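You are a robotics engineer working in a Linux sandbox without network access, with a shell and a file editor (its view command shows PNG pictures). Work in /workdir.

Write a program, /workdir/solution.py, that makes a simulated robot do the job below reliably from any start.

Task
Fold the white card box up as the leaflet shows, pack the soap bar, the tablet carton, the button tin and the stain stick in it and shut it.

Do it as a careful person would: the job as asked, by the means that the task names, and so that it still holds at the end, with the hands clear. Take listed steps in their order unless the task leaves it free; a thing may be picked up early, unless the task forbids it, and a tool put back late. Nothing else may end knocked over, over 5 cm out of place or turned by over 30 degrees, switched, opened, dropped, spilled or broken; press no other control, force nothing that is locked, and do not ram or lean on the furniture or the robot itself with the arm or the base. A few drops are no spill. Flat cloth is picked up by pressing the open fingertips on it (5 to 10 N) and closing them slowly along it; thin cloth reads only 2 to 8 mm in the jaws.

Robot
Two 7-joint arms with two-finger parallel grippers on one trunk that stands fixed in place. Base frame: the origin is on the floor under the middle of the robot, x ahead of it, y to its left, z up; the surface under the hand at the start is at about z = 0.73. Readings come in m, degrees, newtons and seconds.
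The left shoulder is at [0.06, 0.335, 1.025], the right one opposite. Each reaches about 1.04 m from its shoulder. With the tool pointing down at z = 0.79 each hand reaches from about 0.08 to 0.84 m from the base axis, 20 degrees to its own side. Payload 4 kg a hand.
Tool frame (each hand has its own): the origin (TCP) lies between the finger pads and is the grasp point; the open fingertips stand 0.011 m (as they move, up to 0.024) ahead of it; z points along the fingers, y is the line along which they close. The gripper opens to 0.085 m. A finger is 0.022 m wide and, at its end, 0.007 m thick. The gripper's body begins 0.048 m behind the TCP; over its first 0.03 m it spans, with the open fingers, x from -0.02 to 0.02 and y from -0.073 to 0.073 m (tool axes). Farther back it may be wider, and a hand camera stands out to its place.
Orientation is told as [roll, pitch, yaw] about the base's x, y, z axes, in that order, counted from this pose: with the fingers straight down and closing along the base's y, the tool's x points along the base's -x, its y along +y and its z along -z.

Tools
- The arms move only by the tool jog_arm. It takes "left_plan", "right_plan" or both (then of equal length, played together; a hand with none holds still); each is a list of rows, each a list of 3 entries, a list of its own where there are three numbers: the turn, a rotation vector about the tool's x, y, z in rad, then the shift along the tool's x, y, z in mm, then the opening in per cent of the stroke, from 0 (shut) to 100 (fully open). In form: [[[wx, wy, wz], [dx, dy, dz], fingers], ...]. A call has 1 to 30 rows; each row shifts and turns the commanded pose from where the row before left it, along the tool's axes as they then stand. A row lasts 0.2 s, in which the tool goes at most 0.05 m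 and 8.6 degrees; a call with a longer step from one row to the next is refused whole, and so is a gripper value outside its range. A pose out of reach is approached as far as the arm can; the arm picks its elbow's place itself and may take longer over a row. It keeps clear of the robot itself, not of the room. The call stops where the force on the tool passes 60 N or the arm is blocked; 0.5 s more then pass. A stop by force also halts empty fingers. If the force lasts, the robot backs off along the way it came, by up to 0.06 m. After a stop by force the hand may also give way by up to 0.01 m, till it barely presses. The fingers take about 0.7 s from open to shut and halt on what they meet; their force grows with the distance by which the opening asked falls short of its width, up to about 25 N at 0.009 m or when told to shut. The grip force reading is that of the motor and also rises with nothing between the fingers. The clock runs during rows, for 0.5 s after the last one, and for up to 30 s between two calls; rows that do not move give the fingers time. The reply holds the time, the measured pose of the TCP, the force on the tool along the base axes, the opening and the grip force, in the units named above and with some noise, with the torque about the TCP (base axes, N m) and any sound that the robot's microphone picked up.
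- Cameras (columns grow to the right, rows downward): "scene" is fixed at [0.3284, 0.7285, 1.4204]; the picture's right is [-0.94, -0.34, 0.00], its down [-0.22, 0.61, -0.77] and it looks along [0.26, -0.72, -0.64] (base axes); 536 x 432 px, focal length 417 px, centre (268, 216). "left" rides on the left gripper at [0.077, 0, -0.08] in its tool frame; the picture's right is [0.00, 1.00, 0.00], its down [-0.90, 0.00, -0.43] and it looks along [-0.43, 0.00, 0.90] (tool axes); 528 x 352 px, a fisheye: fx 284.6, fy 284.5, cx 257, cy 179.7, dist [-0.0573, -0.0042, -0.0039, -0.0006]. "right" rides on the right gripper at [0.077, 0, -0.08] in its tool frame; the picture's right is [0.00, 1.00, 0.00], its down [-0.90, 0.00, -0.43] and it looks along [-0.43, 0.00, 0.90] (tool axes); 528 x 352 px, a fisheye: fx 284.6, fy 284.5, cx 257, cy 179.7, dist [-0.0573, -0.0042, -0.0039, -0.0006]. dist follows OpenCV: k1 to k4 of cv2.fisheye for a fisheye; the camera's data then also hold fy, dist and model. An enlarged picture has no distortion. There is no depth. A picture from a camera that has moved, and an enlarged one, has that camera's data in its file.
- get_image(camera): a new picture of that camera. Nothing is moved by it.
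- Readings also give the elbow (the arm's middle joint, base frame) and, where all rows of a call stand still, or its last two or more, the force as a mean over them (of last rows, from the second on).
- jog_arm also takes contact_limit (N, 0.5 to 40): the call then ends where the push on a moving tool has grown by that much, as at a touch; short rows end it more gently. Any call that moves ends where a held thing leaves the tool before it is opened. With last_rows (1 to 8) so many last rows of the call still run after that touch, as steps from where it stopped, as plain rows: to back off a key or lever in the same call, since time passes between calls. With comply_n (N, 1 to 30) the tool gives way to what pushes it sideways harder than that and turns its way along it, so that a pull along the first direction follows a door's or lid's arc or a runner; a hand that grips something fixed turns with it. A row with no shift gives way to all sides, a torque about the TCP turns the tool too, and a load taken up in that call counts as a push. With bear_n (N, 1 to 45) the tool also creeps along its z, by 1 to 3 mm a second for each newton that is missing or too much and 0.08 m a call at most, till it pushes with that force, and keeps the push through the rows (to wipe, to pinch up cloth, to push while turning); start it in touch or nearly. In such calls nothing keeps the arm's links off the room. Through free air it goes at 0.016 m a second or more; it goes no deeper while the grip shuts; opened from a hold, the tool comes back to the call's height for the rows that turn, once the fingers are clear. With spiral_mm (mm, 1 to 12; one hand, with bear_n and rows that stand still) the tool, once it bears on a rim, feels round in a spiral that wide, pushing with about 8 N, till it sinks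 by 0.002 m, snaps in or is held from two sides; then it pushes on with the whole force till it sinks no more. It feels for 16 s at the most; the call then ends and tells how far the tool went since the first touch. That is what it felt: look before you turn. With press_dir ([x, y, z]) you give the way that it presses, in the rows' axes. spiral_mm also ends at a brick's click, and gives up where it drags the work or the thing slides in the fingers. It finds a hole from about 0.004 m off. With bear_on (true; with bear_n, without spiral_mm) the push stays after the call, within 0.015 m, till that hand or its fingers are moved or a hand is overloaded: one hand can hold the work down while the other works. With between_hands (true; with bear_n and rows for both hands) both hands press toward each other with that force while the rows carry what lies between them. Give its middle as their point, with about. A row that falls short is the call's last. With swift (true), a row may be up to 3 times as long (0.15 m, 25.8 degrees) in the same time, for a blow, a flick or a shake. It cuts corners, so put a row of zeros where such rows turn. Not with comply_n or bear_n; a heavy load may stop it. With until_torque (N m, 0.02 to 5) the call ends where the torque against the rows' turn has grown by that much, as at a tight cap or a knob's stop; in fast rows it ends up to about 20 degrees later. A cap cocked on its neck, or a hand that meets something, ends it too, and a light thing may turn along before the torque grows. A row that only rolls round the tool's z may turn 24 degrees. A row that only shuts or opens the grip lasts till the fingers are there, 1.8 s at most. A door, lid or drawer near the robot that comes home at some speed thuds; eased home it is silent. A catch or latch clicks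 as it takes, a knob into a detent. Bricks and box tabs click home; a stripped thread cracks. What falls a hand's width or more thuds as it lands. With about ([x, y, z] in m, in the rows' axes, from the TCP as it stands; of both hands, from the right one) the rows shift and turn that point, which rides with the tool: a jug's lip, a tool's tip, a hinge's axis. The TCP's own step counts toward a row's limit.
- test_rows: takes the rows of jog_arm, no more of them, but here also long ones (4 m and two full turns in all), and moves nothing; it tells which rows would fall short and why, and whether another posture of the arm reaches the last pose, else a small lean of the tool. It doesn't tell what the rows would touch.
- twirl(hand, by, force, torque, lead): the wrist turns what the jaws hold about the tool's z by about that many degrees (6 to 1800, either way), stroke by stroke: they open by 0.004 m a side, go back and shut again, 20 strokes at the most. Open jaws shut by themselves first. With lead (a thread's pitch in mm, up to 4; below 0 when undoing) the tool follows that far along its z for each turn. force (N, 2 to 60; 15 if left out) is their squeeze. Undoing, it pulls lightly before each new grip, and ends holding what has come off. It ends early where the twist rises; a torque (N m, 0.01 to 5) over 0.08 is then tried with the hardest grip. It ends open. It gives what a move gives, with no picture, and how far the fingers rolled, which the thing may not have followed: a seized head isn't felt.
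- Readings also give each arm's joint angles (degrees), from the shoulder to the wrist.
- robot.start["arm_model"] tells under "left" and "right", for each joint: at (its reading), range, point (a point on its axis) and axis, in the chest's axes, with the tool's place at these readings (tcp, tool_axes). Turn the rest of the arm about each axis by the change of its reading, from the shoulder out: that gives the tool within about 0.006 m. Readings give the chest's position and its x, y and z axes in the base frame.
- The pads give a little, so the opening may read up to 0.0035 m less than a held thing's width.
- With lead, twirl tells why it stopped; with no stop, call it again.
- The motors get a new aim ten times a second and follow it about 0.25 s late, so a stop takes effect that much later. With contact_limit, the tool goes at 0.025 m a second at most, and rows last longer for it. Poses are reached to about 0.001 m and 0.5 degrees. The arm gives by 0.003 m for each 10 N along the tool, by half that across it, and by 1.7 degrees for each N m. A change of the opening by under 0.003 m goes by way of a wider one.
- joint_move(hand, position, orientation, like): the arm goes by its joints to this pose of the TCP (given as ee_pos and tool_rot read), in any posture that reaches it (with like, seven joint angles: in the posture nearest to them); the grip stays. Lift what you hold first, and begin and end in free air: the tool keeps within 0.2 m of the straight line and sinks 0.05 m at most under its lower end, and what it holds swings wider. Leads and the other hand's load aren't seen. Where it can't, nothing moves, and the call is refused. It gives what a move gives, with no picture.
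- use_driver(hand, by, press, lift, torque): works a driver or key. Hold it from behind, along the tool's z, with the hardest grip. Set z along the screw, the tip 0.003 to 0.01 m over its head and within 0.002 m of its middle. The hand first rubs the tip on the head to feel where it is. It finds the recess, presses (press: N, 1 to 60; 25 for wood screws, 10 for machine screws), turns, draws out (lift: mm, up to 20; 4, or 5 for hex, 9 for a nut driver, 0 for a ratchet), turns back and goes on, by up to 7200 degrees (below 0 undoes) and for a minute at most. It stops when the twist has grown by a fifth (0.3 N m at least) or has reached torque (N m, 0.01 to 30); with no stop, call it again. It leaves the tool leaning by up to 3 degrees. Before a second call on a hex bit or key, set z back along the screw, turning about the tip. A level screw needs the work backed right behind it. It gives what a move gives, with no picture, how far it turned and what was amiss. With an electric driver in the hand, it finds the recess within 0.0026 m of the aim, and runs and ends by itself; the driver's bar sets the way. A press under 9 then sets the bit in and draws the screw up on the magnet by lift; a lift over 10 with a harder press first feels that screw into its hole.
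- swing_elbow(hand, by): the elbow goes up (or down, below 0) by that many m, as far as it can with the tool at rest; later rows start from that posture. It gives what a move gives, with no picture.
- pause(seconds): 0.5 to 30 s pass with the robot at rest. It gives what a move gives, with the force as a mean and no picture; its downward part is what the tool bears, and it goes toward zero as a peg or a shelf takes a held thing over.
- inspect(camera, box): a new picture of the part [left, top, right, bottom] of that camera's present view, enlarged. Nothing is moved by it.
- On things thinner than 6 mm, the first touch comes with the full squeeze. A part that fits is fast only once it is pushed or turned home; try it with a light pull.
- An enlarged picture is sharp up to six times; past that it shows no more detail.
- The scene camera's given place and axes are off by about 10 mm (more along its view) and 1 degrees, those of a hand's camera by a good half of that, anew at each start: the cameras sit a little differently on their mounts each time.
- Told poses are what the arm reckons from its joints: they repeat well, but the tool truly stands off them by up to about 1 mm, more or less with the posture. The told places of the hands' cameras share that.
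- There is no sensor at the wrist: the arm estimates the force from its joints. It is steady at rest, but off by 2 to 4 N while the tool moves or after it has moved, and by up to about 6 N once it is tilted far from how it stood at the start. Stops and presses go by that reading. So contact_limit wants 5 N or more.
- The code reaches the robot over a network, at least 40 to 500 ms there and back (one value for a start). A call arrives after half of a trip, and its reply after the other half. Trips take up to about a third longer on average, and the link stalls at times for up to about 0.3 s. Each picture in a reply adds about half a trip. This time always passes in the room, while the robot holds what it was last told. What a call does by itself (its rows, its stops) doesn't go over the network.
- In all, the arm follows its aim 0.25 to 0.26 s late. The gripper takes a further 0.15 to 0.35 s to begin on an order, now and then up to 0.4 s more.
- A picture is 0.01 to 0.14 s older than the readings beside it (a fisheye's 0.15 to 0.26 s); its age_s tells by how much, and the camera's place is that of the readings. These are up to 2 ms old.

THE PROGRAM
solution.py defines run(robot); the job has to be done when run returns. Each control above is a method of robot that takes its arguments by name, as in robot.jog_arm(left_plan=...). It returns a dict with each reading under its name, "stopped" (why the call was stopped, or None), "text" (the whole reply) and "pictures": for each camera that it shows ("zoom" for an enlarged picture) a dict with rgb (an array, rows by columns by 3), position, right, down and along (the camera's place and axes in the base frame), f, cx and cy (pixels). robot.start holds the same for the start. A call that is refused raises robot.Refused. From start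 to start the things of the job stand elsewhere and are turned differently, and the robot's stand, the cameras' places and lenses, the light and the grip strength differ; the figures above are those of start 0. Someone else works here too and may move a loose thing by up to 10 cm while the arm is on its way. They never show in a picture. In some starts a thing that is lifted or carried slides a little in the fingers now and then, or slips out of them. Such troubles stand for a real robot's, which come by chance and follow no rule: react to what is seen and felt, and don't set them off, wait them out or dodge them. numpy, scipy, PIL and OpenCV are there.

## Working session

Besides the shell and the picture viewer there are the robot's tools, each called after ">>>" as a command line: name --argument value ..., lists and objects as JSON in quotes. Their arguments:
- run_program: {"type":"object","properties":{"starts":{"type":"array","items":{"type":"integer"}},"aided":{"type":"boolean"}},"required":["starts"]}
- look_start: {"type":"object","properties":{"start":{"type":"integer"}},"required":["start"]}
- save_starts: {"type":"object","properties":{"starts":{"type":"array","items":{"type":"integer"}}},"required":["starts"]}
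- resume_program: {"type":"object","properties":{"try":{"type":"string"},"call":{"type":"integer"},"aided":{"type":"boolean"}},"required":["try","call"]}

Start 0 reads:
time_s: 0.0
left_ee_pos: [0.4303, 0.1593, 1.0819]
left_tool_rot: [0.0, 0.1, -0.1]
left_contact_force: [0.0, 0.0, 0.0]
left_ft_torque: [0.0, 0.0, 0.0]
left_width: 0.0851
left_grip_force: 0.0
left_joint angles: [-3.8, 17.2, -39.0, 83.5, 10.8, 83.2, 144.8]
left_elbow: [0.1799, 0.3451, 1.428]
right_ee_pos: [0.4964, -0.222, 0.9768]
right_tool_rot: [0.0, 0.0, 0.0]
right_contact_force: [0.0, 0.0, 0.0]
right_ft_torque: [0.0, 0.0, 0.0]
right_width: 0.0851
right_grip_force: 0.0
right_joint angles: [-22.6, 35.0, -60.0, 89.8, 31.2, 73.5, 138.0]
right_elbow: [0.276, -0.4289, 1.3731]
chest position: [0.0001, -0.0001, 1.0246]
chest axes: [[1.0, 0.0004, 0.0], [-0.0004, 1.0, 0.0], [0.0, 0.0, 1.0]]
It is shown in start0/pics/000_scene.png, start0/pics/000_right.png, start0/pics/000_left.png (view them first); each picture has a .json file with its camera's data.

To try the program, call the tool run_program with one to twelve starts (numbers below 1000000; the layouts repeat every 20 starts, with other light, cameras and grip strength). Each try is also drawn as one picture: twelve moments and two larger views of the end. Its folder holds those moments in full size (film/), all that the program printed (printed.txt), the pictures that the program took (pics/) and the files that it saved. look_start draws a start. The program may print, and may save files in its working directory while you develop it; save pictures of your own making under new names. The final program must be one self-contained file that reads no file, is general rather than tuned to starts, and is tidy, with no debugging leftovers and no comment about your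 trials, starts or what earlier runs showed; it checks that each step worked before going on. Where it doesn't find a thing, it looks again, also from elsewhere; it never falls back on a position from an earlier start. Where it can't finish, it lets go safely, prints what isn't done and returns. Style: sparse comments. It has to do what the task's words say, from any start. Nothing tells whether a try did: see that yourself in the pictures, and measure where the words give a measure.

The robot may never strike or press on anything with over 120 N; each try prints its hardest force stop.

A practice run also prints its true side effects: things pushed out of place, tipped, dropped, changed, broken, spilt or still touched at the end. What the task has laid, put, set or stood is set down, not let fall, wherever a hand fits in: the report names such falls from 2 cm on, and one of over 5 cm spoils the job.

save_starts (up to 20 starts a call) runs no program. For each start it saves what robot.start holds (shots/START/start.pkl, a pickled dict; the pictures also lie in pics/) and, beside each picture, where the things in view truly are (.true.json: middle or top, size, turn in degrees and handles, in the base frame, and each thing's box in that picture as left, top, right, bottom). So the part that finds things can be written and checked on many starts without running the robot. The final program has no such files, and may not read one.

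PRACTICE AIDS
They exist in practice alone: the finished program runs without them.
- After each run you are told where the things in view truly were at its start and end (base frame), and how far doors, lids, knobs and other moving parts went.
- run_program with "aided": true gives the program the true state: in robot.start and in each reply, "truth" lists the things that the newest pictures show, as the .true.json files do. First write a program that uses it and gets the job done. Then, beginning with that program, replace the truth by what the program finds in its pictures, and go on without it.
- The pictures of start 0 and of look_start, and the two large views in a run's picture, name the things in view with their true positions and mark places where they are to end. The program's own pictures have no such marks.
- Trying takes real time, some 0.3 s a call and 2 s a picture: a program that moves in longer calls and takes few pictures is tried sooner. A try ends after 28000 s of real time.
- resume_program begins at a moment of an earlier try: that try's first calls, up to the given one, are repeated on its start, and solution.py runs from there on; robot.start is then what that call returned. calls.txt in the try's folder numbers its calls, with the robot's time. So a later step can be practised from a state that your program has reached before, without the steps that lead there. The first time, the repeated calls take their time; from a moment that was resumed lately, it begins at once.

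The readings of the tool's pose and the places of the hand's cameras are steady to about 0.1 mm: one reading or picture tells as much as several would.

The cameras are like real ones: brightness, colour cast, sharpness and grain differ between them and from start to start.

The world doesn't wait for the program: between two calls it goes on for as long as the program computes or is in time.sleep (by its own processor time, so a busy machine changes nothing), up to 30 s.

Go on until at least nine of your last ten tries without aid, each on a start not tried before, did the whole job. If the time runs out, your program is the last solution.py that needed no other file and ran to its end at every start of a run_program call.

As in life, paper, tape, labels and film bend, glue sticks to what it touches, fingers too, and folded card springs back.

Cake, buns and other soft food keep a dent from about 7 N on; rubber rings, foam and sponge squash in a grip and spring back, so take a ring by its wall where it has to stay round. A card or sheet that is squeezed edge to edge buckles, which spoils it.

```bash
cd /workdir; ls -laR . | head -100; nproc; free -g; python3 -V
```

```text
.:
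total 16
drwxr-xr-x  4 agent agent 4096 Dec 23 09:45 .
drwxr-xr-x 22 root  root  4096 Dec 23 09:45 ..
drwxr-xr-x  2 agent agent 4096 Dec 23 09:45 pics
drwxr-xr-x  3 agent agent 4096 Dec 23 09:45 start0

./pics:
total 8
drwxr-xr-x 2 agent agent 4096 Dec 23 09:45 .
drwxr-xr-x 4 agent agent 4096 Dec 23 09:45 ..

./start0:
total 12
drwxr-xr-x 3 agent agent 4096 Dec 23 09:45 .
drwxr-xr-x 4 agent agent 4096 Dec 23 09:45 ..
drwxr-xr-x 2 agent agent 4096 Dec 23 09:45 pics

./start0/pics:
total 952
drwxr-xr-x 2 agent agent   4096 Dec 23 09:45 .
drwxr-xr-x 3 agent agent   4096 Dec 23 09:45 ..
-rw-r--r-- 1 agent agent    274 Jan  1  1970 000_left.json
-rw-r--r-- 1 agent agent 272946 Jan  1  1970 000_left.png
-rw-r--r-- 1 agent agent    274 Jan  1  1970 000_right.json
-rw-r--r-- 1 agent agent 271218 Jan  1  1970 000_right.png
-rw-r--r-- 1 agent agent    199 Jan  1  1970 000_scene.json
-rw-r--r-- 1 agent agent 402324 Jan  1  1970 000_scene.png
2
               total        used        free      shared  buff/cache   available
Mem:               3           0           3           0           0           3
Swap:              0           0           0
Python 3.13.15
```

View /workdir/start0/pics/000_scene.png

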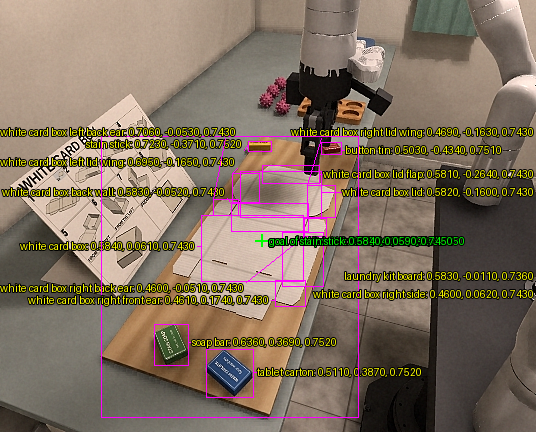

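View /workdir/start0/pics/000_right.png

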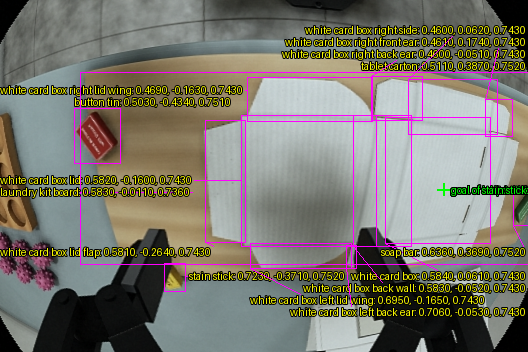

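View /workdir/start0/pics/000_left.png

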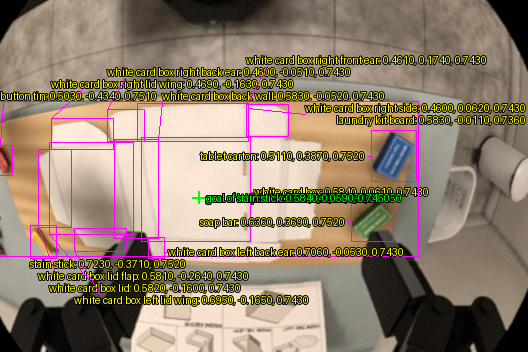

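>>> save_starts --starts '[0,1,2,3,4,5,6,7,8,9,10,11,12,13,14,15,16,17,18,19]'

```text
shots/0: start.pkl, pics/000_scene.true.json, pics/000_right.true.json, pics/000_left.true.json
shots/1: start.pkl, pics/000_scene.true.json, pics/000_right.true.json, pics/000_left.true.json
shots/2: start.pkl, pics/000_scene.true.json, pics/000_right.true.json, pics/000_left.true.json
shots/3: start.pkl, pics/000_scene.true.json, pics/000_right.true.json, pics/000_left.true.json
shots/4: start.pkl, pics/000_scene.true.json, pics/000_right.true.json, pics/000_left.true.json
shots/5: start.pkl, pics/000_scene.true.json, pics/000_right.true.json, pics/000_left.true.json
shots/6: start.pkl, pics/000_scene.true.json, pics/000_right.true.json, pics/000_left.true.json
shots/7: start.pkl, pics/000_scene.true.json, pics/000_right.true.json, pics/000_left.true.json
shots/8: start.pkl, pics/000_scene.true.json, pics/000_right.true.json, pics/000_left.true.json
shots/9: start.pkl, pics/000_scene.true.json, pics/000_right.true.json, pics/000_left.true.json
shots/10: start.pkl, pics/000_scene.true.json, pics/000_right.true.json, pics/000_left.true.json
shots/11: start.pkl, pics/000_scene.true.json, pics/000_right.true.json, pics/000_left.true.json
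shots/12: start.pkl, pics/000_scene.true.json, pics/000_right.true.json, pics/000_left.true.json
shots/13: start.pkl, pics/000_scene.true.json, pics/000_right.true.json, pics/000_left.true.json
shots/14: start.pkl, pics/000_scene.true.json, pics/000_right.true.json, pics/000_left.true.json
shots/15: start.pkl, pics/000_scene.true.json, pics/000_right.true.json, pics/000_left.true.json
shots/16: start.pkl, pics/000_scene.true.json, pics/000_right.true.json, pics/000_left.true.json
shots/17: start.pkl, pics/000_scene.true.json, pics/000_right.true.json, pics/000_left.true.json
shots/18: start.pkl, pics/000_scene.true.json, pics/000_right.true.json, pics/000_left.true.json
shots/19: start.pkl, pics/000_scene.true.json, pics/000_right.true.json, pics/000_left.true.json
```

```bash
cd /workdir; cat start0/pics/*.json; ls -R shots | head -40; pip list 2>/dev/null
```

```text
{"position": [0.3535, 0.1592, 1.1623], "right": [0.0008, 1.0, 0.0013], "down": [0.9031, -0.0013, 0.4294], "along": [0.4294, 0.0008, -0.9031], "f": 284.6, "cx": 257.0, "cy": 179.7, "fy": 284.5, "dist": [-0.0573, -0.0042, -0.0039, -0.0006], "model": "fisheye", "age_s": 0.178}{"position": [0.4189, -0.222, 1.0572], "right": [-0.0008, 1.0, 0.0007], "down": [0.9023, 0.0004, 0.4312], "along": [0.4312, 0.0009, -0.9023], "f": 284.6, "cx": 257.0, "cy": 179.7, "fy": 284.5, "dist": [-0.0573, -0.0042, -0.0039, -0.0006], "model": "fisheye", "age_s": 0.204}{"position": [0.3284, 0.7285, 1.4204], "right": [-0.9418, -0.3362, 0.0], "down": [-0.2161, 0.6053, -0.7661], "along": [0.2576, -0.7215, -0.6427], "f": 416.6, "cx": 268.0, "cy": 216.0, "age_s": 0.102}shots:
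0
1
10
11
12
13
14
15
16
17
18
19
2
3
4
5
6
7
8
9

shots/0:
pics
start.pkl

shots/0/pics:
000_left.json
000_left.png
000_left.true.json
000_right.json
000_right.png
000_right.true.json
000_scene.json
000_scene.png
000_scene.true.json

shots/1:
pics
start.pkl
```

```bash
cd /workdir; cat shots/0/pics/000_scene.true.json | python3 -m json.tool --compact; echo; cat shots/0/pics/000_left.true.json; echo;  python3 -c "
import pickle
s=pickle.load(open('shots/0/start.pkl','rb'))
for k,v in s.items():
    if k=='pictures':
        for c,p in v.items(): print(c,{a:(b if a!='rgb' else b.shape) for a,b in p.items()})
    else: print(k,v)
"; python3 -c "import cv2,scipy,numpy,PIL;print(cv2.__version__,scipy.__version__,numpy.__version__,PIL.__version__)"; python3 -c "import mujoco"; python3 -c "import matplotlib"
```

```text
{"time_s":0.0,"things":[{"name":"white card box","centre":[0.584,0.061,0.743],"size":[0.193,0.173,0.003],"yaw":180.0,"tilt":0,"foot_top_z":[0.742,0.745],"box":[201,215,303,281]},{"name":"soap bar","centre":[0.636,0.369,0.752],"size":[0.068,0.044,0.02],"yaw":-42.0,"tilt":0,"foot_top_z":[0.742,0.762],"box":[154,324,188,365]},{"name":"white card box inside","top":[0.584,0.059,0.745],"size":[0.166,0.136],"yaw":180.0},{"name":"tablet carton","centre":[0.511,0.387,0.752],"size":[0.07,0.046,0.02],"yaw":-22.0,"tilt":0,"foot_top_z":[0.742,0.762],"box":[206,349,253,397]},{"name":"button tin","centre":[0.503,-0.434,0.751],"size":[0.056,0.04,0.018],"yaw":-148.0,"tilt":0,"foot_top_z":[0.742,0.76],"box":[321,142,341,154]},{"name":"stain stick","centre":[0.723,-0.371,0.752],"size":[0.072,0.026,0.02],"yaw":-159.0,"tilt":0,"foot_top_z":[0.742,0.762],"box":[248,141,271,151]},{"name":"white card box right lid wing","centre":[0.469,-0.163,0.743],"handles":[[0.453,-0.175,0.743]],"moves":"turns","axis":[0.01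,1.0,0.0],"pivot":[0.49,-0.16,0.743],"now":0.0,"shut_open":[90.0,0.0],"box":[307,185,335,217]},{"name":"white card box lid flap","centre":[0.581,-0.264,0.743],"handles":[[0.581,-0.279,0.743]],"moves":"turns","axis":[-1.0,0.01,0.0],"pivot":[0.582,-0.242,0.743],"now":0.0,"shut_open":[90.0,0.0],"box":[262,165,319,183]},{"name":"white card box lid","centre":[0.582,-0.16,0.743],"moves":"turns","axis":[-1.0,0.01,0.0],"pivot":[0.583,-0.079,0.743],"now":0.0,"shut_open":[90.0,0.0],"box":[240,171,321,217]},{"name":"white card box right back ear","centre":[0.46,-0.051,0.743],"handles":[[0.464,-0.074,0.743]],"moves":"turns","axis":[-1.0,0.01,0.0],"pivot":[0.459,-0.022,0.743],"now":0.0,"shut_open":[90.0,0.0],"box":[304,218,326,236]},{"name":"white card box back wall","centre":[0.583,-0.052,0.743],"moves":"turns","axis":[-1.0,0.01,0.0],"pivot":[0.583,-0.026,0.743],"now":-0.0,"shut_open":[90.0,0.0],"box":[231,203,308,231]},{"name":"white card box left lid wing","centre":[0.695,-0.165,0.743],"handles":[[0.711,-0.177,0.743]],"moves":"turns","axis":[-0.01,-1.0,0.0],"pivot":[0.674,-0.161,0.743],"now":0.0,"shut_open":[90.0,0.0],"box":[232,173,259,202]},{"name":"laundry kit board","centre":[0.583,-0.011,0.736],"size":[0.88,0.33,0.012],"yaw":-90.0,"tilt":0,"foot_top_z":[0.73,0.742],"box":[101,136,358,417]},{"name":"white card box right front ear","centre":[0.461,0.174,0.743],"handles":[[0.466,0.197,0.743]],"moves":"turns","axis":[1.0,-0.01,0.0],"pivot":[0.46,0.145,0.743],"now":-0.0,"shut_open":[90.0,0.0],"box":[275,280,305,306]},{"name":"white card box right side","centre":[0.46,0.062,0.743],"moves":"turns","axis":[0.01,1.0,0.0],"pivot":[0.487,0.061,0.743],"now":0.0,"shut_open":[90.0,0.0],"box":[282,232,323,286]},{"name":"white card box left back ear","centre":[0.706,-0.053,0.743],"handles":[[0.695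,-0.075,0.743]],"moves":"turns","axis":[-1.0,0.01,0.0],"pivot":[0.707,-0.023,0.743],"now":0.0,"shut_open":[90.0,0.0],"box":[213,199,238,215]}]}

{"time_s": 0.0, "things": [{"name": "white card box", "centre": [0.584, 0.061, 0.743], "size": [0.193, 0.173, 0.003], "yaw": 180.0, "tilt": 0, "foot_top_z": [0.742, 0.745], "box": [141, 137, 250, 241]}, {"name": "soap bar", "centre": [0.636, 0.369, 0.752], "size": [0.068, 0.044, 0.02], "yaw": -42.0, "tilt": 0, "foot_top_z": [0.742, 0.762], "box": [351, 200, 393, 241]}, {"name": "white card box inside", "top": [0.584, 0.059, 0.745], "size": [0.166, 0.136], "yaw": 180.0}, {"name": "tablet carton", "centre": [0.511, 0.387, 0.752], "size": [0.07, 0.046, 0.02], "yaw": -22.0, "tilt": 0, "foot_top_z": [0.742, 0.762], "box": [371, 130, 416, 181]}, {"name": "button tin", "centre": [0.503, -0.434, 0.751], "size": [0.056, 0.04, 0.018], "yaw": -148.0, "tilt": 0, "foot_top_z": [0.742, 0.76], "box": [-6, 145, 12, 175]}, {"name": "stain stick", "centre": [0.723, -0.371, 0.752], "size": [0.072, 0.026, 0.02], "yaw": -159.0, "tilt": 0, "foot_top_z": [0.742, 0.762], "box": [30, 225, 56, 258]}, {"name": "white card box right lid wing", "centre": [0.469, -0.163, 0.743], "handles": [[0.453, -0.175, 0.743]], "moves": "turns", "axis": [0.01, 1.0, 0.0], "pivot": [0.49, -0.16, 0.743], "now": 0.0, "shut_open": [90.0, 0.0], "box": [51, 118, 113, 149]}, {"name": "white card box lid flap", "centre": [0.581, -0.264, 0.743], "handles": [[0.581, -0.279, 0.743]], "moves": "turns", "axis": [-1.0, 0.01, 0.0], "pivot": [0.582, -0.242, 0.743], "now": 0.0, "shut_open": [90.0, 0.0], "box": [38, 149, 71, 227]}, {"name": "white card box lid", "centre": [0.582, -0.16, 0.743], "moves": "turns", "axis": [-1.0, 0.01, 0.0], "pivot": [0.583, -0.079, 0.743], "now": 0.0, "shut_open":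 [90.0, 0.0], "box": [49, 142, 133, 234]}, {"name": "white card box right back ear", "centre": [0.46, -0.051, 0.743], "handles": [[0.464, -0.074, 0.743]], "moves": "turns", "axis": [-1.0, 0.01, 0.0], "pivot": [0.459, -0.022, 0.743], "now": 0.0, "shut_open": [90.0, 0.0], "box": [107, 109, 144, 141]}, {"name": "white card box back wall", "centre": [0.583, -0.052, 0.743], "moves": "turns", "axis": [-1.0, 0.01, 0.0], "pivot": [0.583, -0.026, 0.743], "now": -0.0, "shut_open": [90.0, 0.0], "box": [114, 139, 158, 238]}, {"name": "white card box left lid wing", "centre": [0.695, -0.165, 0.743], "handles": [[0.711, -0.177, 0.743]], "moves": "turns", "axis": [-0.01, -1.0, 0.0], "pivot": [0.674, -0.161, 0.743], "now": 0.0, "shut_open": [90.0, 0.0], "box": [74, 228, 126, 251]}, {"name": "laundry kit board", "centre": [0.583, -0.011, 0.736], "size": [0.88, 0.33, 0.012], "yaw": -90.0, "tilt": 0, "foot_top_z": [0.73, 0.742], "box": [-5, 101, 418, 256]}, {"name": "white card box right front ear", "centre": [0.461, 0.174, 0.743], "handles": [[0.466, 0.197, 0.743]], "moves": "turns", "axis": [1.0, -0.01, 0.0], "pivot": [0.46, 0.145, 0.743], "now": -0.0, "shut_open": [90.0, 0.0], "box": [246, 104, 288, 136]}, {"name": "white card box right side", "centre": [0.46, 0.062, 0.743], "moves": "turns", "axis": [0.01, 1.0, 0.0], "pivot": [0.487, 0.061, 0.743], "now": 0.0, "shut_open": [90.0, 0.0], "box": [137, 103, 248, 141]}, {"name": "white card box left back ear", "centre": [0.706, -0.053, 0.743], "handles": [[0.695, -0.075, 0.743]], "moves": "turns", "axis": [-1.0, 0.01, 0.0], "pivot": [0.707, -0.023, 0.743], "now": 0.0, "shut_open": [90.0, 0.0], "box": [148, 237, 164, 258]}]}
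stopped None
text time_s: 0.0
left_ee_pos: [0.4303, 0.1593, 1.0819]
left_tool_rot: [0.0, 0.1, -0.1]
left_contact_force: [0.0, 0.0, 0.0]
left_ft_torque: [0.0, 0.0, 0.0]
left_width: 0.0851
left_grip_force: 0.0
left_joint angles: [-3.8, 17.2, -39.0, 83.5, 10.8, 83.2, 144.8]
left_elbow: [0.1799, 0.3451, 1.428]
right_ee_pos: [0.4964, -0.222, 0.9768]
right_tool_rot: [0.0, 0.0, 0.0]
right_contact_force: [0.0, 0.0, 0.0]
right_ft_torque: [0.0, 0.0, 0.0]
right_width: 0.0851
right_grip_force: 0.0
right_joint angles: [-22.6, 35.0, -60.0, 89.8, 31.2, 73.5, 138.0]
right_elbow: [0.276, -0.4289, 1.3731]
chest position: [0.0001, -0.0001, 1.0246]
chest axes: [[1.0, 0.0004, 0.0], [-0.0004, 1.0, 0.0], [0.0, 0.0, 1.0]]
time_s 0.0
left_ee_pos [0.4303, 0.1593, 1.0819]
left_tool_rot [0.0, 0.1, -0.1]
left_contact_force [0.0, 0.0, 0.0]
left_ft_torque [0.0, 0.0, 0.0]
left_width 0.0851
left_grip_force 0.0
left_joint angles [-3.8, 17.2, -39.0, 83.5, 10.8, 83.2, 144.8]
left_elbow [0.1799, 0.3451, 1.428]
right_ee_pos [0.4964, -0.222, 0.9768]
right_tool_rot [0.0, 0.0, 0.0]
right_contact_force [0.0, 0.0, 0.0]
right_ft_torque [0.0, 0.0, 0.0]
right_width 0.0851
right_grip_force 0.0
right_joint angles [-22.6, 35.0, -60.0, 89.8, 31.2, 73.5, 138.0]
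right_elbow [0.276, -0.4289, 1.3731]
chest position [0.0001, -0.0001, 1.0246]
chest axes [[1.0, 0.0004, 0.0], [-0.0004, 1.0, 0.0], [0.0, 0.0, 1.0]]
scene {'position': array([0.3284, 0.7285, 1.4204]), 'right': array([-0.9418, -0.3362,  0.    ]), 'down': array([-0.2161,  0.6053, -0.7661]), 'along': array([ 0.2576, -0.7215, -0.6427]), 'f': 416.6, 'cx': 268.0, 'cy': 216.0, 'age_s': 0.102, 'rgb': (432, 536, 3)}
right {'position': array([ 0.4189, -0.222 ,  1.0572]), 'right': array([-8.e-04,  1.e+00,  7.e-04]), 'down': array([9.023e-01, 4.000e-04, 4.312e-01]), 'along': array([ 4.312e-01,  9.000e-04, -9.023e-01]), 'f': 284.6, 'cx': 257.0, 'cy': 179.7, 'fy': 284.5, 'dist': array([-0.0573, -0.0042, -0.0039, -0.0006]), 'model': 'fisheye', 'age_s': 0.204, 'rgb': (352, 528, 3)}
left {'position': array([0.3535, 0.1592, 1.1623]), 'right': array([8.0e-04, 1.0e+00, 1.3e-03]), 'down': array([ 0.9031, -0.0013,  0.4294]), 'along': array([ 4.294e-01,  8.000e-04, -9.031e-01]), 'f': 284.6, 'cx': 257.0, 'cy': 179.7, 'fy': 284.5, 'dist': array([-0.0573, -0.0042, -0.0039, -0.0006]), 'model': 'fisheye', 'age_s': 0.178, 'rgb': (352, 528, 3)}
arm_model {'left': {'at': [-3.76, 17.18, -38.99, 83.51, 10.75, 83.18, 144.82], 'range': [[-175.0, 175.0], [-126.0, 126.0], [-175.0, 175.0], [2.0, 145.0], [-175.0, 175.0], [-117.0, 117.0], [-175.0, 175.0]], 'point': [[0.06, 0.33, -0.1284], [0.0596, 0.3354, 0.0], [0.1212, 0.3458, 0.201], [0.1797, 0.3447, 0.4032], [0.3452, 0.22, 0.3793], [0.431, 0.1592, 0.3666], [0.4306, 0.1591, 0.1991]], 'axis': [[0.0, 0.0, -1.0], [-0.0656, 0.9978, 0.0], [0.2947, 0.0194, 0.9554], [0.5488, 0.815, -0.1858], [0.8106, -0.5732, -0.1202], [0.5773, 0.8165, -0.0006], [-0.0015, 0.0003, -1.0]], 'slides': [False, False, False, False, False, False, False], 'tcp': [0.4304, 0.1591, 0.0571], 'tool_axes':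 [[-1.0, 0.0015, 0.0015], [0.0015, 1.0, 0.0003], [-0.0015, 0.0003, -1.0]]}, 'right': {'at': [-22.55, 35.03, -60.0, 89.8, 31.24, 73.49, 137.97], 'range': [[-175.0, 175.0], [-126.0, 126.0], [-175.0, 175.0], [2.0, 145.0], [-175.0, 175.0], [-117.0, 117.0], [-175.0, 175.0]], 'point': [[0.06, -0.33, -0.1284], [0.0579, -0.335, 0.0], [0.167, -0.3872, 0.1723], [0.2756, -0.4288, 0.3477], [0.421, -0.2903, 0.2917], [0.4964, -0.2222, 0.2616], [0.4963, -0.2221, 0.0941]], 'axis': [[0.0, 0.0, 1.0], [0.3836, 0.9235, 0.0], [-0.5301, 0.2201, -0.8189], [-0.4632, 0.7337, 0.4971], [-0.7121, -0.642, 0.2841], [-0.6696, 0.7427, -0.0003], [-0.0003, 0.0001, 1.0]], 'slides': [False, False, False, False, False, False, False], 'tcp': [0.4963, -0.2221, -0.0479], 'tool_axes': [[-1.0, -0.0002, -0.0003], [-0.0002, 1.0, -0.0001], [0.0003, -0.0001, -1.0]]}}
4.12.0 1.16.1 2.3.5 12.3.0Traceback (most recent call last):
  File "<string>", line 1, in <module>
    import matplotlib
ModuleNotFoundError: No module named 'matplotlib'
```

View /workdir/shots/0/pics/000_scene.png

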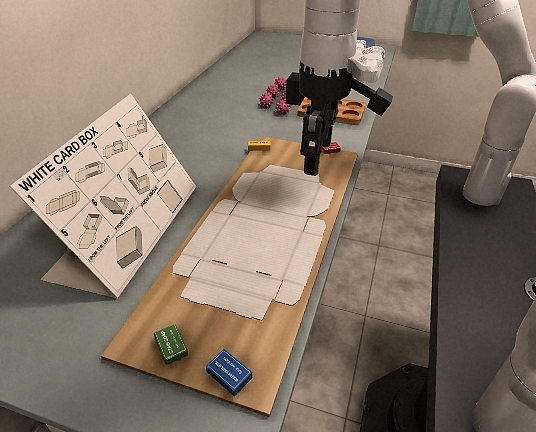

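```bash
cd /workdir; python3 -c "import mujoco; print(mujoco.__version__)"; mkdir -p dev v; cat > dev/mont.py <<'E'
import sys, cv2, numpy as np
def mont(files, cols, out, scale=1.0, labels=None):
    ims=[cv2.imread(f) if isinstance(f,str) else f for f in files]
    h=max(i.shape[0] for i in ims); w=max(i.shape[1] for i in ims)
    rows=(len(ims)+cols-1)//cols
    M=np.zeros((rows*h,cols*w,3),np.uint8)
    for k,i in enumerate(ims):
        i=i.copy()
        lab=labels[k] if labels else (files[k].split('/')[-1] if isinstance(files[k],str) else str(k))
        cv2.putText(i,lab,(3,14),cv2.FONT_HERSHEY_SIMPLEX,0.45,(0,255,255),1)
        M[(k//cols)*h:(k//cols)*h+i.shape[0],(k%cols)*w:(k%cols)*w+i.shape[1]]=i
    if scale!=1: M=cv2.resize(M,None,fx=scale,fy=scale,interpolation=cv2.INTER_AREA if scale<1 else cv2.INTER_CUBIC)
    cv2.imwrite(out,M)
if __name__=='__main__':
    mont(sys.argv[4:],int(sys.argv[2]),sys.argv[1],float(sys.argv[3]))
E
python3 - <<'E'
import sys; sys.path.insert(0,'dev')
from mont import mont
mont([f'shots/{i}/pics/000_scene.png' for i in range(12)],4,'v/a.png',0.9,[str(i) for i in range(12)])
mont([f'shots/{i}/pics/000_scene.png' for i in range(12,20)],4,'v/b.png',0.9,[str(i) for i in range(12,20)])
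import json
for i in range(20):
    T={}
    for c in ['scene','left','right']:
        for t in json.load(open(f'shots/{i}/pics/000_{c}.true.json'))['things']: T[t['name']]=t
    print(i)
    for n,t in T.items():
        if 'moves' in t: continue
        print('   ',n,t.get('centre',t.get('top')),t['size'],t['yaw'])
E
```

```text
3.10.0
0
    white card box [0.584, 0.061, 0.743] [0.193, 0.173, 0.003] 180.0
    soap bar [0.636, 0.369, 0.752] [0.068, 0.044, 0.02] -42.0
    white card box inside [0.584, 0.059, 0.745] [0.166, 0.136] 180.0
    tablet carton [0.511, 0.387, 0.752] [0.07, 0.046, 0.02] -22.0
    button tin [0.503, -0.434, 0.751] [0.056, 0.04, 0.018] -148.0
    stain stick [0.723, -0.371, 0.752] [0.072, 0.026, 0.02] -159.0
    laundry kit board [0.583, -0.011, 0.736] [0.88, 0.33, 0.012] -90.0
1
    white card box [0.599, 0.052, 0.743] [0.193, 0.173, 0.003] -180.0
    soap bar [0.737, 0.352, 0.752] [0.068, 0.044, 0.02] 154.0
    white card box inside [0.599, 0.05, 0.745] [0.166, 0.136] -180.0
    tablet carton [0.502, 0.392, 0.752] [0.07, 0.046, 0.02] -85.0
    button tin [0.738, -0.327, 0.751] [0.056, 0.04, 0.018] -12.0
    stain stick [0.646, -0.434, 0.752] [0.072, 0.026, 0.02] 97.0
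2
    white card box [0.499, 0.145, 0.743] [0.193, 0.173, 0.003] -180.0
    soap bar [0.49, 0.459, 0.752] [0.068, 0.044, 0.02] -67.0
    white card box inside [0.499, 0.143, 0.745] [0.166, 0.136] -180.0
    tablet carton [0.349, 0.353, 0.752] [0.07, 0.046, 0.02] -48.0
    button tin [0.493, -0.251, 0.751] [0.056, 0.04, 0.018] -135.0
    stain stick [0.59, -0.34, 0.752] [0.072, 0.026, 0.02] -172.0
3
    white card box [0.54, 0.045, 0.743] [0.193, 0.173, 0.003] 179.0
    soap bar [0.583, 0.329, 0.752] [0.068, 0.044, 0.02] -134.0
    white card box inside [0.54, 0.043, 0.745] [0.166, 0.136] 179.0
    tablet carton [0.488, 0.35, 0.752] [0.07, 0.046, 0.02] 160.0
    button tin [0.667, -0.293, 0.751] [0.056, 0.04, 0.018] 76.0
    stain stick [0.424, -0.362, 0.752] [0.072, 0.026, 0.02] 97.0
4
    white card box [0.539, 0.039, 0.743] [0.193, 0.173, 0.003] 180.0
    soap bar [0.562, 0.374, 0.752] [0.068, 0.044, 0.02] -28.0
    white card box inside [0.539, 0.038, 0.745] [0.166, 0.136] 180.0
    tablet carton [0.395, 0.239, 0.752] [0.07, 0.046, 0.02] -137.0
    button tin [0.666, -0.415, 0.751] [0.056, 0.04, 0.018] 5.0
    stain stick [0.576, -0.426, 0.752] [0.072, 0.026, 0.02] 93.0
5
    white card box [0.509, 0.088, 0.743] [0.193, 0.173, 0.003] 176.0
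    soap bar [0.537, 0.39, 0.752] [0.068, 0.044, 0.02] 155.0
    white card box inside [0.508, 0.087, 0.745] [0.166, 0.136] 176.0
    tablet carton [0.655, 0.366, 0.752] [0.07, 0.046, 0.02] -65.0
    button tin [0.571, -0.37, 0.751] [0.056, 0.04, 0.018] 153.0
    stain stick [0.393, -0.324, 0.752] [0.072, 0.026, 0.02] -88.0
6
    white card box [0.489, 0.226, 0.743] [0.193, 0.173, 0.003] 180.0
    soap bar [0.585, 0.522, 0.752] [0.068, 0.044, 0.02] 75.0
    white card box inside [0.489, 0.224, 0.745] [0.166, 0.136] 180.0
    tablet carton [0.429, 0.528, 0.752] [0.07, 0.046, 0.02] 16.0
    button tin [0.369, -0.246, 0.751] [0.056, 0.04, 0.018] 164.0
    stain stick [0.339, -0.158, 0.752] [0.072, 0.026, 0.02] -174.0
    laundry kit board [0.489, 0.154, 0.736] [0.88, 0.33, 0.012] -90.0
7
    white card box [0.483, 0.158, 0.743] [0.193, 0.173, 0.003] -180.0
    soap bar [0.626, 0.427, 0.752] [0.068, 0.044, 0.02] -146.0
    white card box inside [0.483, 0.156, 0.745] [0.166, 0.136] -180.0
    tablet carton [0.348, 0.408, 0.752] [0.07, 0.046, 0.02] -39.0
    button tin [0.393, -0.351, 0.751] [0.056, 0.04, 0.018] -169.0
    stain stick [0.478, -0.276, 0.752] [0.072, 0.026, 0.02] -141.0
    laundry kit board [0.483, 0.086, 0.736] [0.88, 0.33, 0.012] -90.0
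8
    white card box [0.549, 0.092, 0.743] [0.193, 0.173, 0.003] -180.0
    soap bar [0.671, 0.344, 0.752] [0.068, 0.044, 0.02] 125.0
    white card box inside [0.549, 0.09, 0.745] [0.166, 0.136] -180.0
    tablet carton [0.483, 0.407, 0.752] [0.07, 0.046, 0.02] 136.0
    button tin [0.603, -0.387, 0.751] [0.056, 0.04, 0.018] 148.0
    stain stick [0.421, -0.303, 0.752] [0.072, 0.026, 0.02] 146.0
9
    white card box [0.532, 0.109, 0.743] [0.193, 0.173, 0.003] -180.0
    soap bar [0.644, 0.363, 0.752] [0.068, 0.044, 0.02] -27.0
    white card box inside [0.532, 0.107, 0.745] [0.166, 0.136] -180.0
    tablet carton [0.429, 0.374, 0.752] [0.07, 0.046, 0.02] -6.0
    button tin [0.38, -0.304, 0.751] [0.056, 0.04, 0.018] 72.0
    stain stick [0.514, -0.411, 0.749] [0.072, 0.026, 0.02] 21.0
10
    white card box [0.449, 0.042, 0.743] [0.193, 0.173, 0.003] -180.0
    soap bar [0.603, 0.285, 0.752] [0.068, 0.044, 0.02] -12.0
    white card box inside [0.449, 0.04, 0.745] [0.166, 0.136] -180.0
    tablet carton [0.422, 0.385, 0.752] [0.07, 0.046, 0.02] 131.0
    button tin [0.358, -0.376, 0.751] [0.056, 0.04, 0.018] -114.0
    stain stick [0.482, -0.443, 0.752] [0.072, 0.026, 0.02] 16.0
11
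    white card box [0.582, 0.126, 0.743] [0.193, 0.173, 0.003] 180.0
    soap bar [0.719, 0.398, 0.752] [0.068, 0.044, 0.02] 85.0
    white card box inside [0.582, 0.124, 0.745] [0.166, 0.136] 180.0
    tablet carton [0.447, 0.378, 0.752] [0.07, 0.046, 0.02] 36.0
    button tin [0.617, -0.318, 0.751] [0.056, 0.04, 0.018] 114.0
    stain stick [0.528, -0.343, 0.752] [0.072, 0.026, 0.02] 5.0
12
    white card box [0.444, 0.055, 0.743] [0.193, 0.173, 0.003] -179.0
    soap bar [0.595, 0.345, 0.752] [0.068, 0.044, 0.02] -6.0
    white card box inside [0.444, 0.054, 0.745] [0.166, 0.136] -179.0
    tablet carton [0.301, 0.367, 0.752] [0.07, 0.046, 0.02] 52.0
    button tin [0.313, -0.335, 0.751] [0.056, 0.04, 0.018] -85.0
    stain stick [0.533, -0.379, 0.752] [0.072, 0.026, 0.02] 174.0
13
    white card box [0.544, 0.109, 0.743] [0.193, 0.173, 0.003] -180.0
    soap bar [0.676, 0.368, 0.752] [0.068, 0.044, 0.02] 14.0
    white card box inside [0.544, 0.107, 0.745] [0.166, 0.136] -180.0
    tablet carton [0.471, 0.448, 0.752] [0.07, 0.046, 0.02] -36.0
    button tin [0.62, -0.338, 0.751] [0.056, 0.04, 0.018] -102.0
    stain stick [0.675, -0.342, 0.752] [0.072, 0.026, 0.02] 89.0
14
    white card box [0.493, 0.179, 0.743] [0.193, 0.173, 0.003] -180.0
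    soap bar [0.644, 0.399, 0.752] [0.068, 0.044, 0.02] 102.0
    white card box inside [0.493, 0.177, 0.745] [0.166, 0.136] -180.0
    tablet carton [0.353, 0.379, 0.752] [0.07, 0.046, 0.02] -118.0
    button tin [0.541, -0.208, 0.751] [0.056, 0.04, 0.018] 105.0
    stain stick [0.554, -0.317, 0.752] [0.072, 0.026, 0.02] 159.0
15
    white card box [0.438, 0.027, 0.743] [0.193, 0.173, 0.003] 180.0
    soap bar [0.287, 0.267, 0.752] [0.068, 0.044, 0.02] -2.0
    white card box inside [0.438, 0.025, 0.745] [0.166, 0.136] 180.0
    tablet carton [0.423, 0.364, 0.752] [0.07, 0.046, 0.02] 128.0
    button tin [0.568, -0.328, 0.751] [0.056, 0.04, 0.018] 13.0
    stain stick [0.339, -0.398, 0.752] [0.072, 0.026, 0.02] 114.0
16
    white card box [0.534, 0.026, 0.743] [0.193, 0.173, 0.003] -180.0
    soap bar [0.47, 0.278, 0.752] [0.068, 0.044, 0.02] 65.0
    white card box inside [0.534, 0.024, 0.745] [0.166, 0.136] -180.0
    tablet carton [0.491, 0.366, 0.752] [0.07, 0.046, 0.02] -21.0
    button tin [0.614, -0.497, 0.746] [0.056, 0.04, 0.018] -180.0
    stain stick [0.613, -0.431, 0.752] [0.072, 0.026, 0.02] 178.0
17
    white card box [0.499, 0.042, 0.743] [0.193, 0.173, 0.003] 180.0
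    soap bar [0.653, 0.286, 0.752] [0.068, 0.044, 0.02] -133.0
    white card box inside [0.499, 0.04, 0.745] [0.166, 0.136] 180.0
    tablet carton [0.441, 0.391, 0.752] [0.07, 0.046, 0.02] -123.0
    button tin [0.605, -0.444, 0.751] [0.056, 0.04, 0.018] 107.0
    stain stick [0.657, -0.328, 0.752] [0.072, 0.026, 0.02] -19.0
    laundry kit board [0.499, -0.03, 0.736] [0.88, 0.33, 0.012] -90.0
18
    white card box [0.393, -0.004, 0.743] [0.193, 0.173, 0.003] -179.0
    soap bar [0.237, 0.247, 0.752] [0.068, 0.044, 0.02] -123.0
    white card box inside [0.393, -0.005, 0.745] [0.166, 0.136] -179.0
    tablet carton [0.501, 0.266, 0.752] [0.07, 0.046, 0.02] -64.0
    button tin [0.382, -0.505, 0.751] [0.056, 0.04, 0.018] 47.0
    stain stick [0.553, -0.412, 0.752] [0.072, 0.026, 0.02] -88.0
19
    white card box [0.399, 0.192, 0.743] [0.193, 0.173, 0.003] 180.0
    soap bar [0.461, 0.524, 0.752] [0.068, 0.044, 0.02] -83.0
    white card box inside [0.399, 0.19, 0.745] [0.166, 0.136] 180.0
    tablet carton [0.294, 0.481, 0.752] [0.07, 0.046, 0.02] -14.0
    button tin [0.524, -0.221, 0.751] [0.056, 0.04, 0.018] 117.0
    stain stick [0.341, -0.272, 0.752] [0.072, 0.026, 0.02] -170.0
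    laundry kit board [0.399, 0.12, 0.736] [0.88, 0.33, 0.012] -90.0
```

View /workdir/v/a.png

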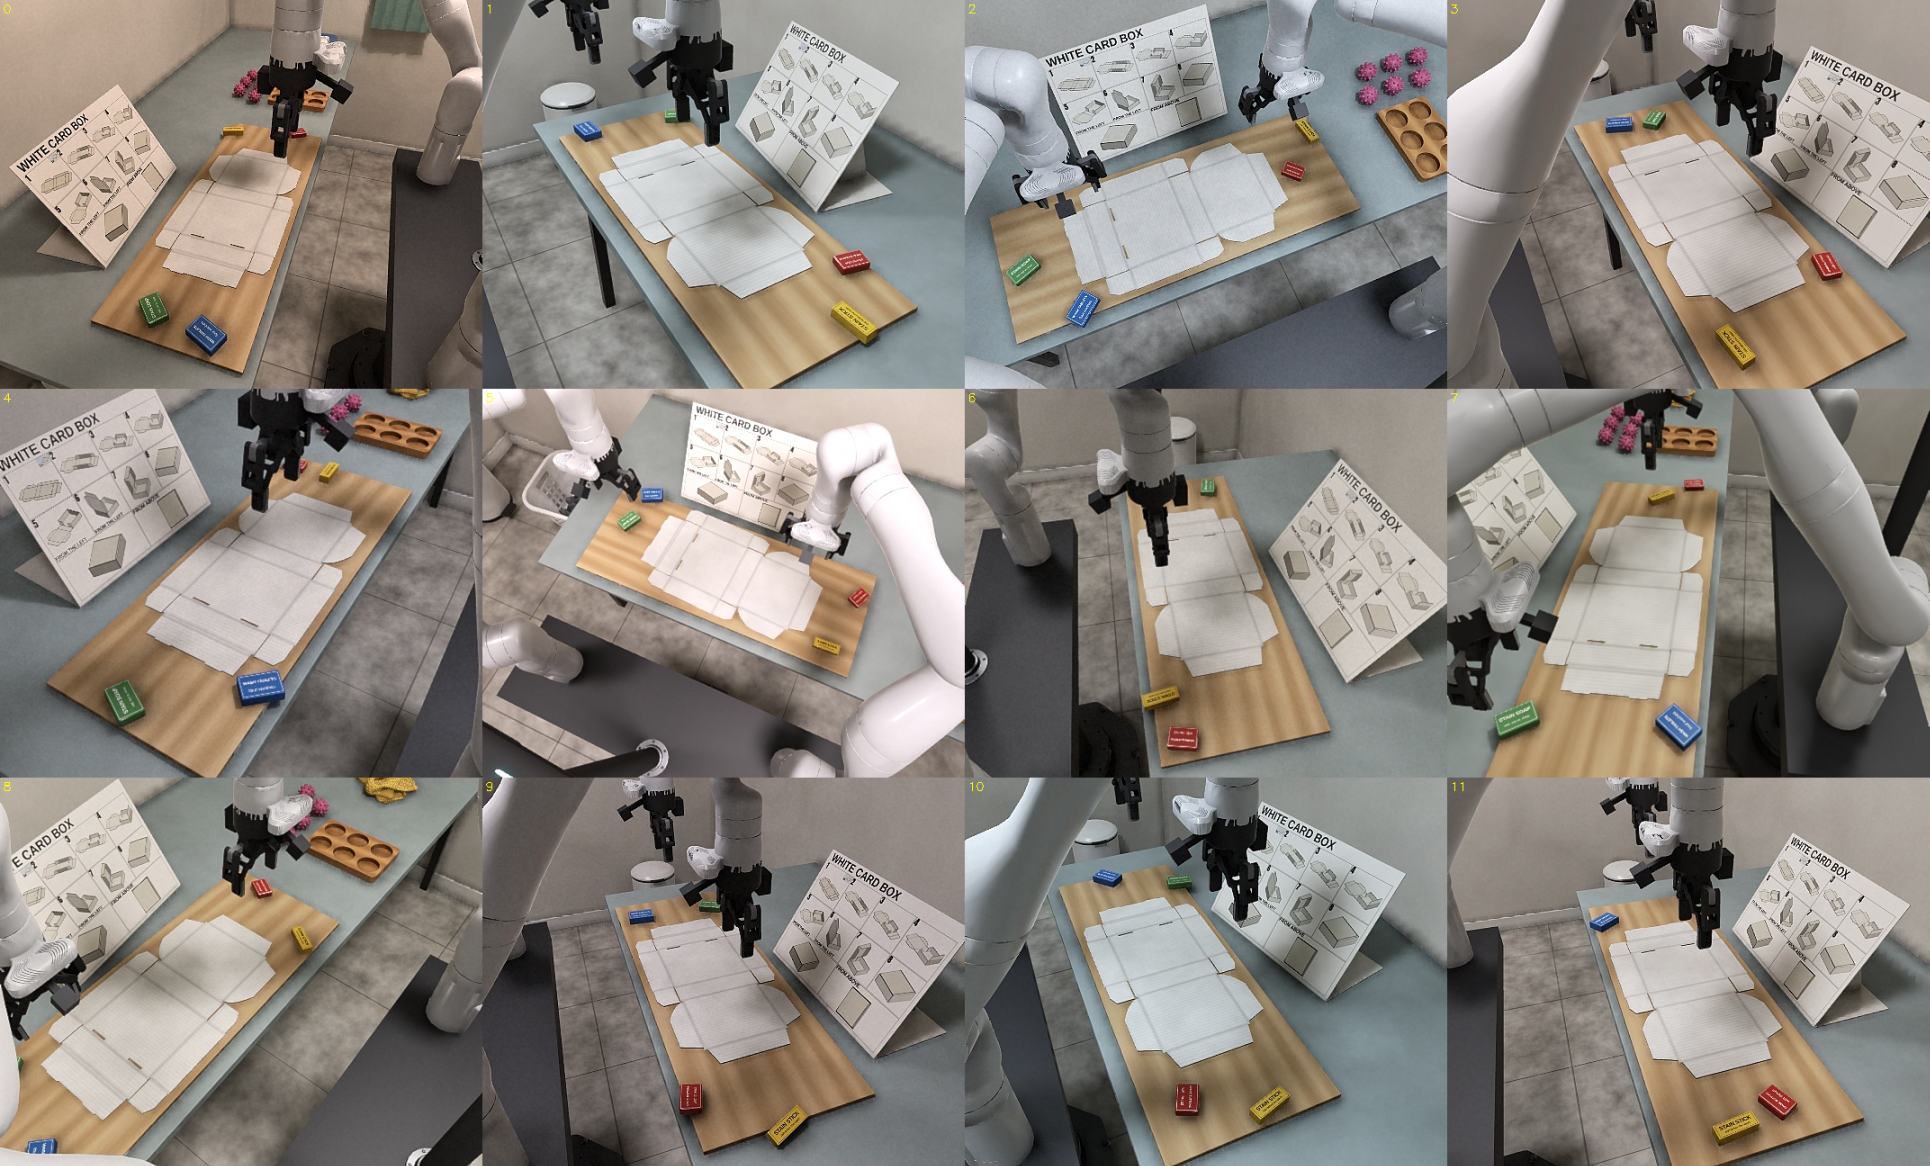

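View /workdir/v/b.png

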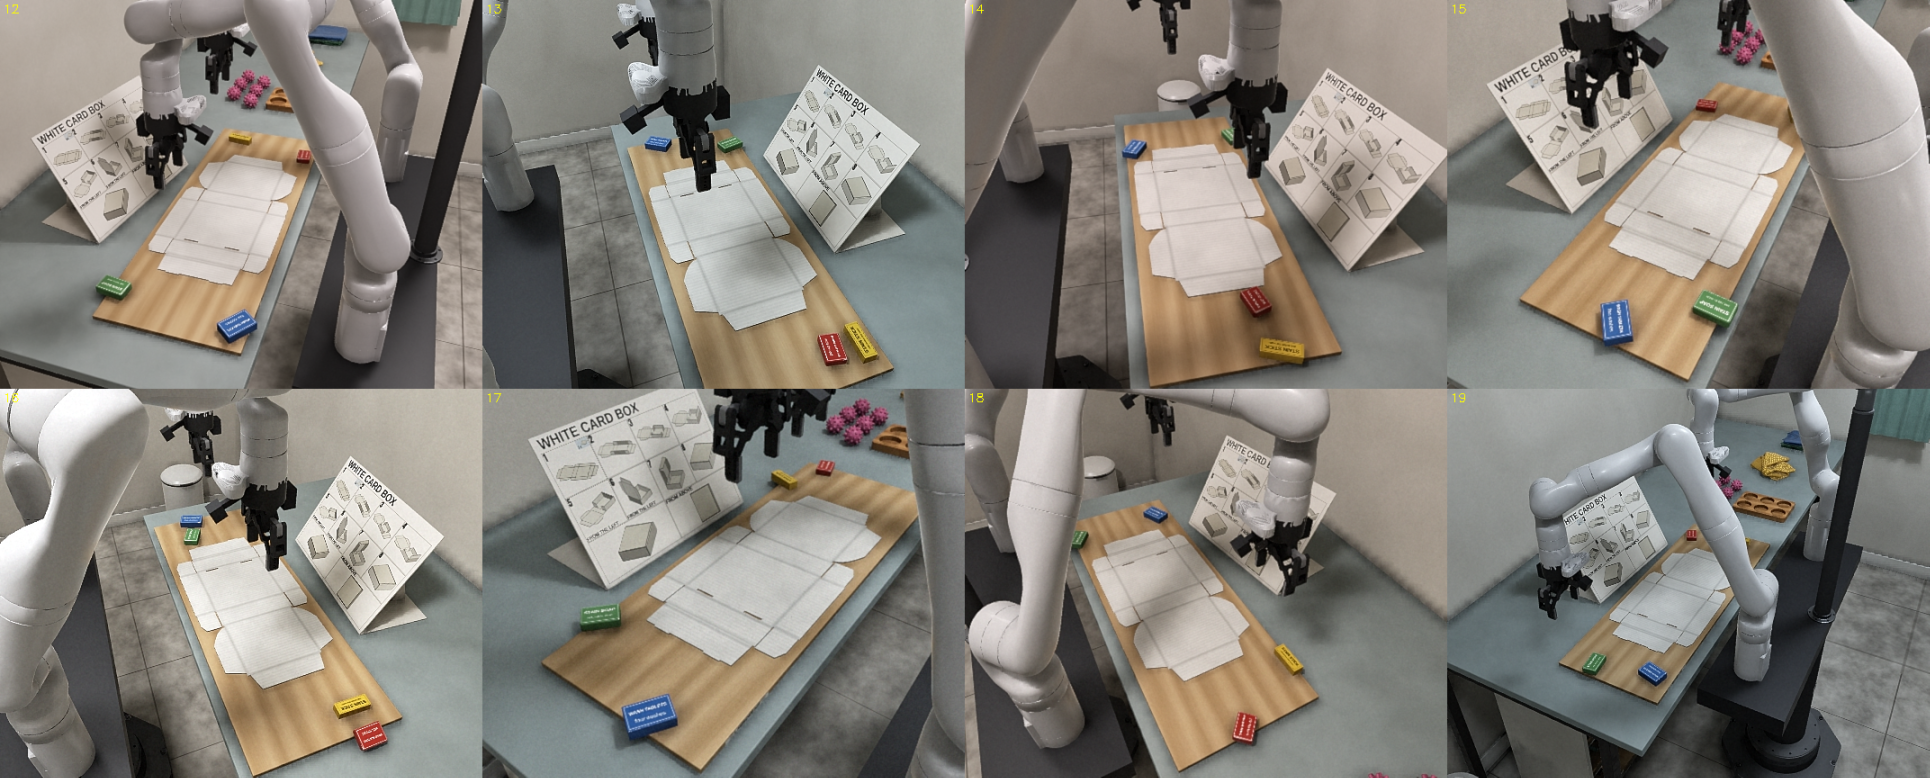

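```bash
cd /workdir; cat > solution.py <<'E'
import numpy as np, json, cv2
from scipy.spatial.transform import Rotation as Rot
R0=np.diag([-1.,1,-1])
def rpy(r): return Rot.from_euler('xyz',r,degrees=True).as_matrix()@R0
def run(robot):
    st=robot.start
    pose={h:(np.array(st[h+'_ee_pos']),rpy(st[h+'_tool_rot'])) for h in('left','right')}
    def go(h,p,R,g=100):
        p0,Ra=pose[h]
        rv=Rot.from_matrix(Ra.T@R).as_rotvec()
        n=int(max(np.linalg.norm(p-p0)/0.04,np.linalg.norm(rv)/0.14))+1
        rows=[];Rc=Ra
        for i in range(n):
            rows.append([(rv/n).tolist(),(Rc.T@(p-p0)/n*1000).tolist(),g])
            Rc=Rc@Rot.from_rotvec(rv/n).as_matrix()
        r=robot.jog_arm(**{h+'_plan':rows})
        print(r['text']); print(list(r.keys()), list(r.get('pictures',{}).keys()))
        pose[h]=(np.array(r[h+'_ee_pos']),rpy(r[h+'_tool_rot']))
        print('want',p,'got',pose[h][0])
        return r
    print(json.dumps(st['truth']))
    go('left',np.array([0.45,0.4,1.1]),rpy([0,0,0]))
    r=go('right',np.array([0.66,0.0,1.0]),rpy([0,-25,0]))
    r=robot.get_image(camera='right')
    print(json.dumps(r['truth']))
    for b in ([130,40,390,213],[130,80,260,166],[260,80,390,166],[130,150,260,236],[260,150,390,236]):
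        robot.inspect(camera='right',box=b)
    r=go('right',np.array([0.62,0.12,0.95]),rpy([0,15,0]))
    r=robot.get_image(camera='right')
    print(json.dumps(r['truth']))
    robot.inspect(camera='right',box=[100,40,430,260])
    r=go('right',np.array([0.62,-0.14,0.95]),rpy([0,15,0]))
    r=robot.get_image(camera='right')
    print(json.dumps(r['truth']))
    robot.inspect(camera='right',box=[100,40,430,260])
    robot.inspect(camera='scene',box=[0,85,200,300])
E
```

```text
(no output)
```

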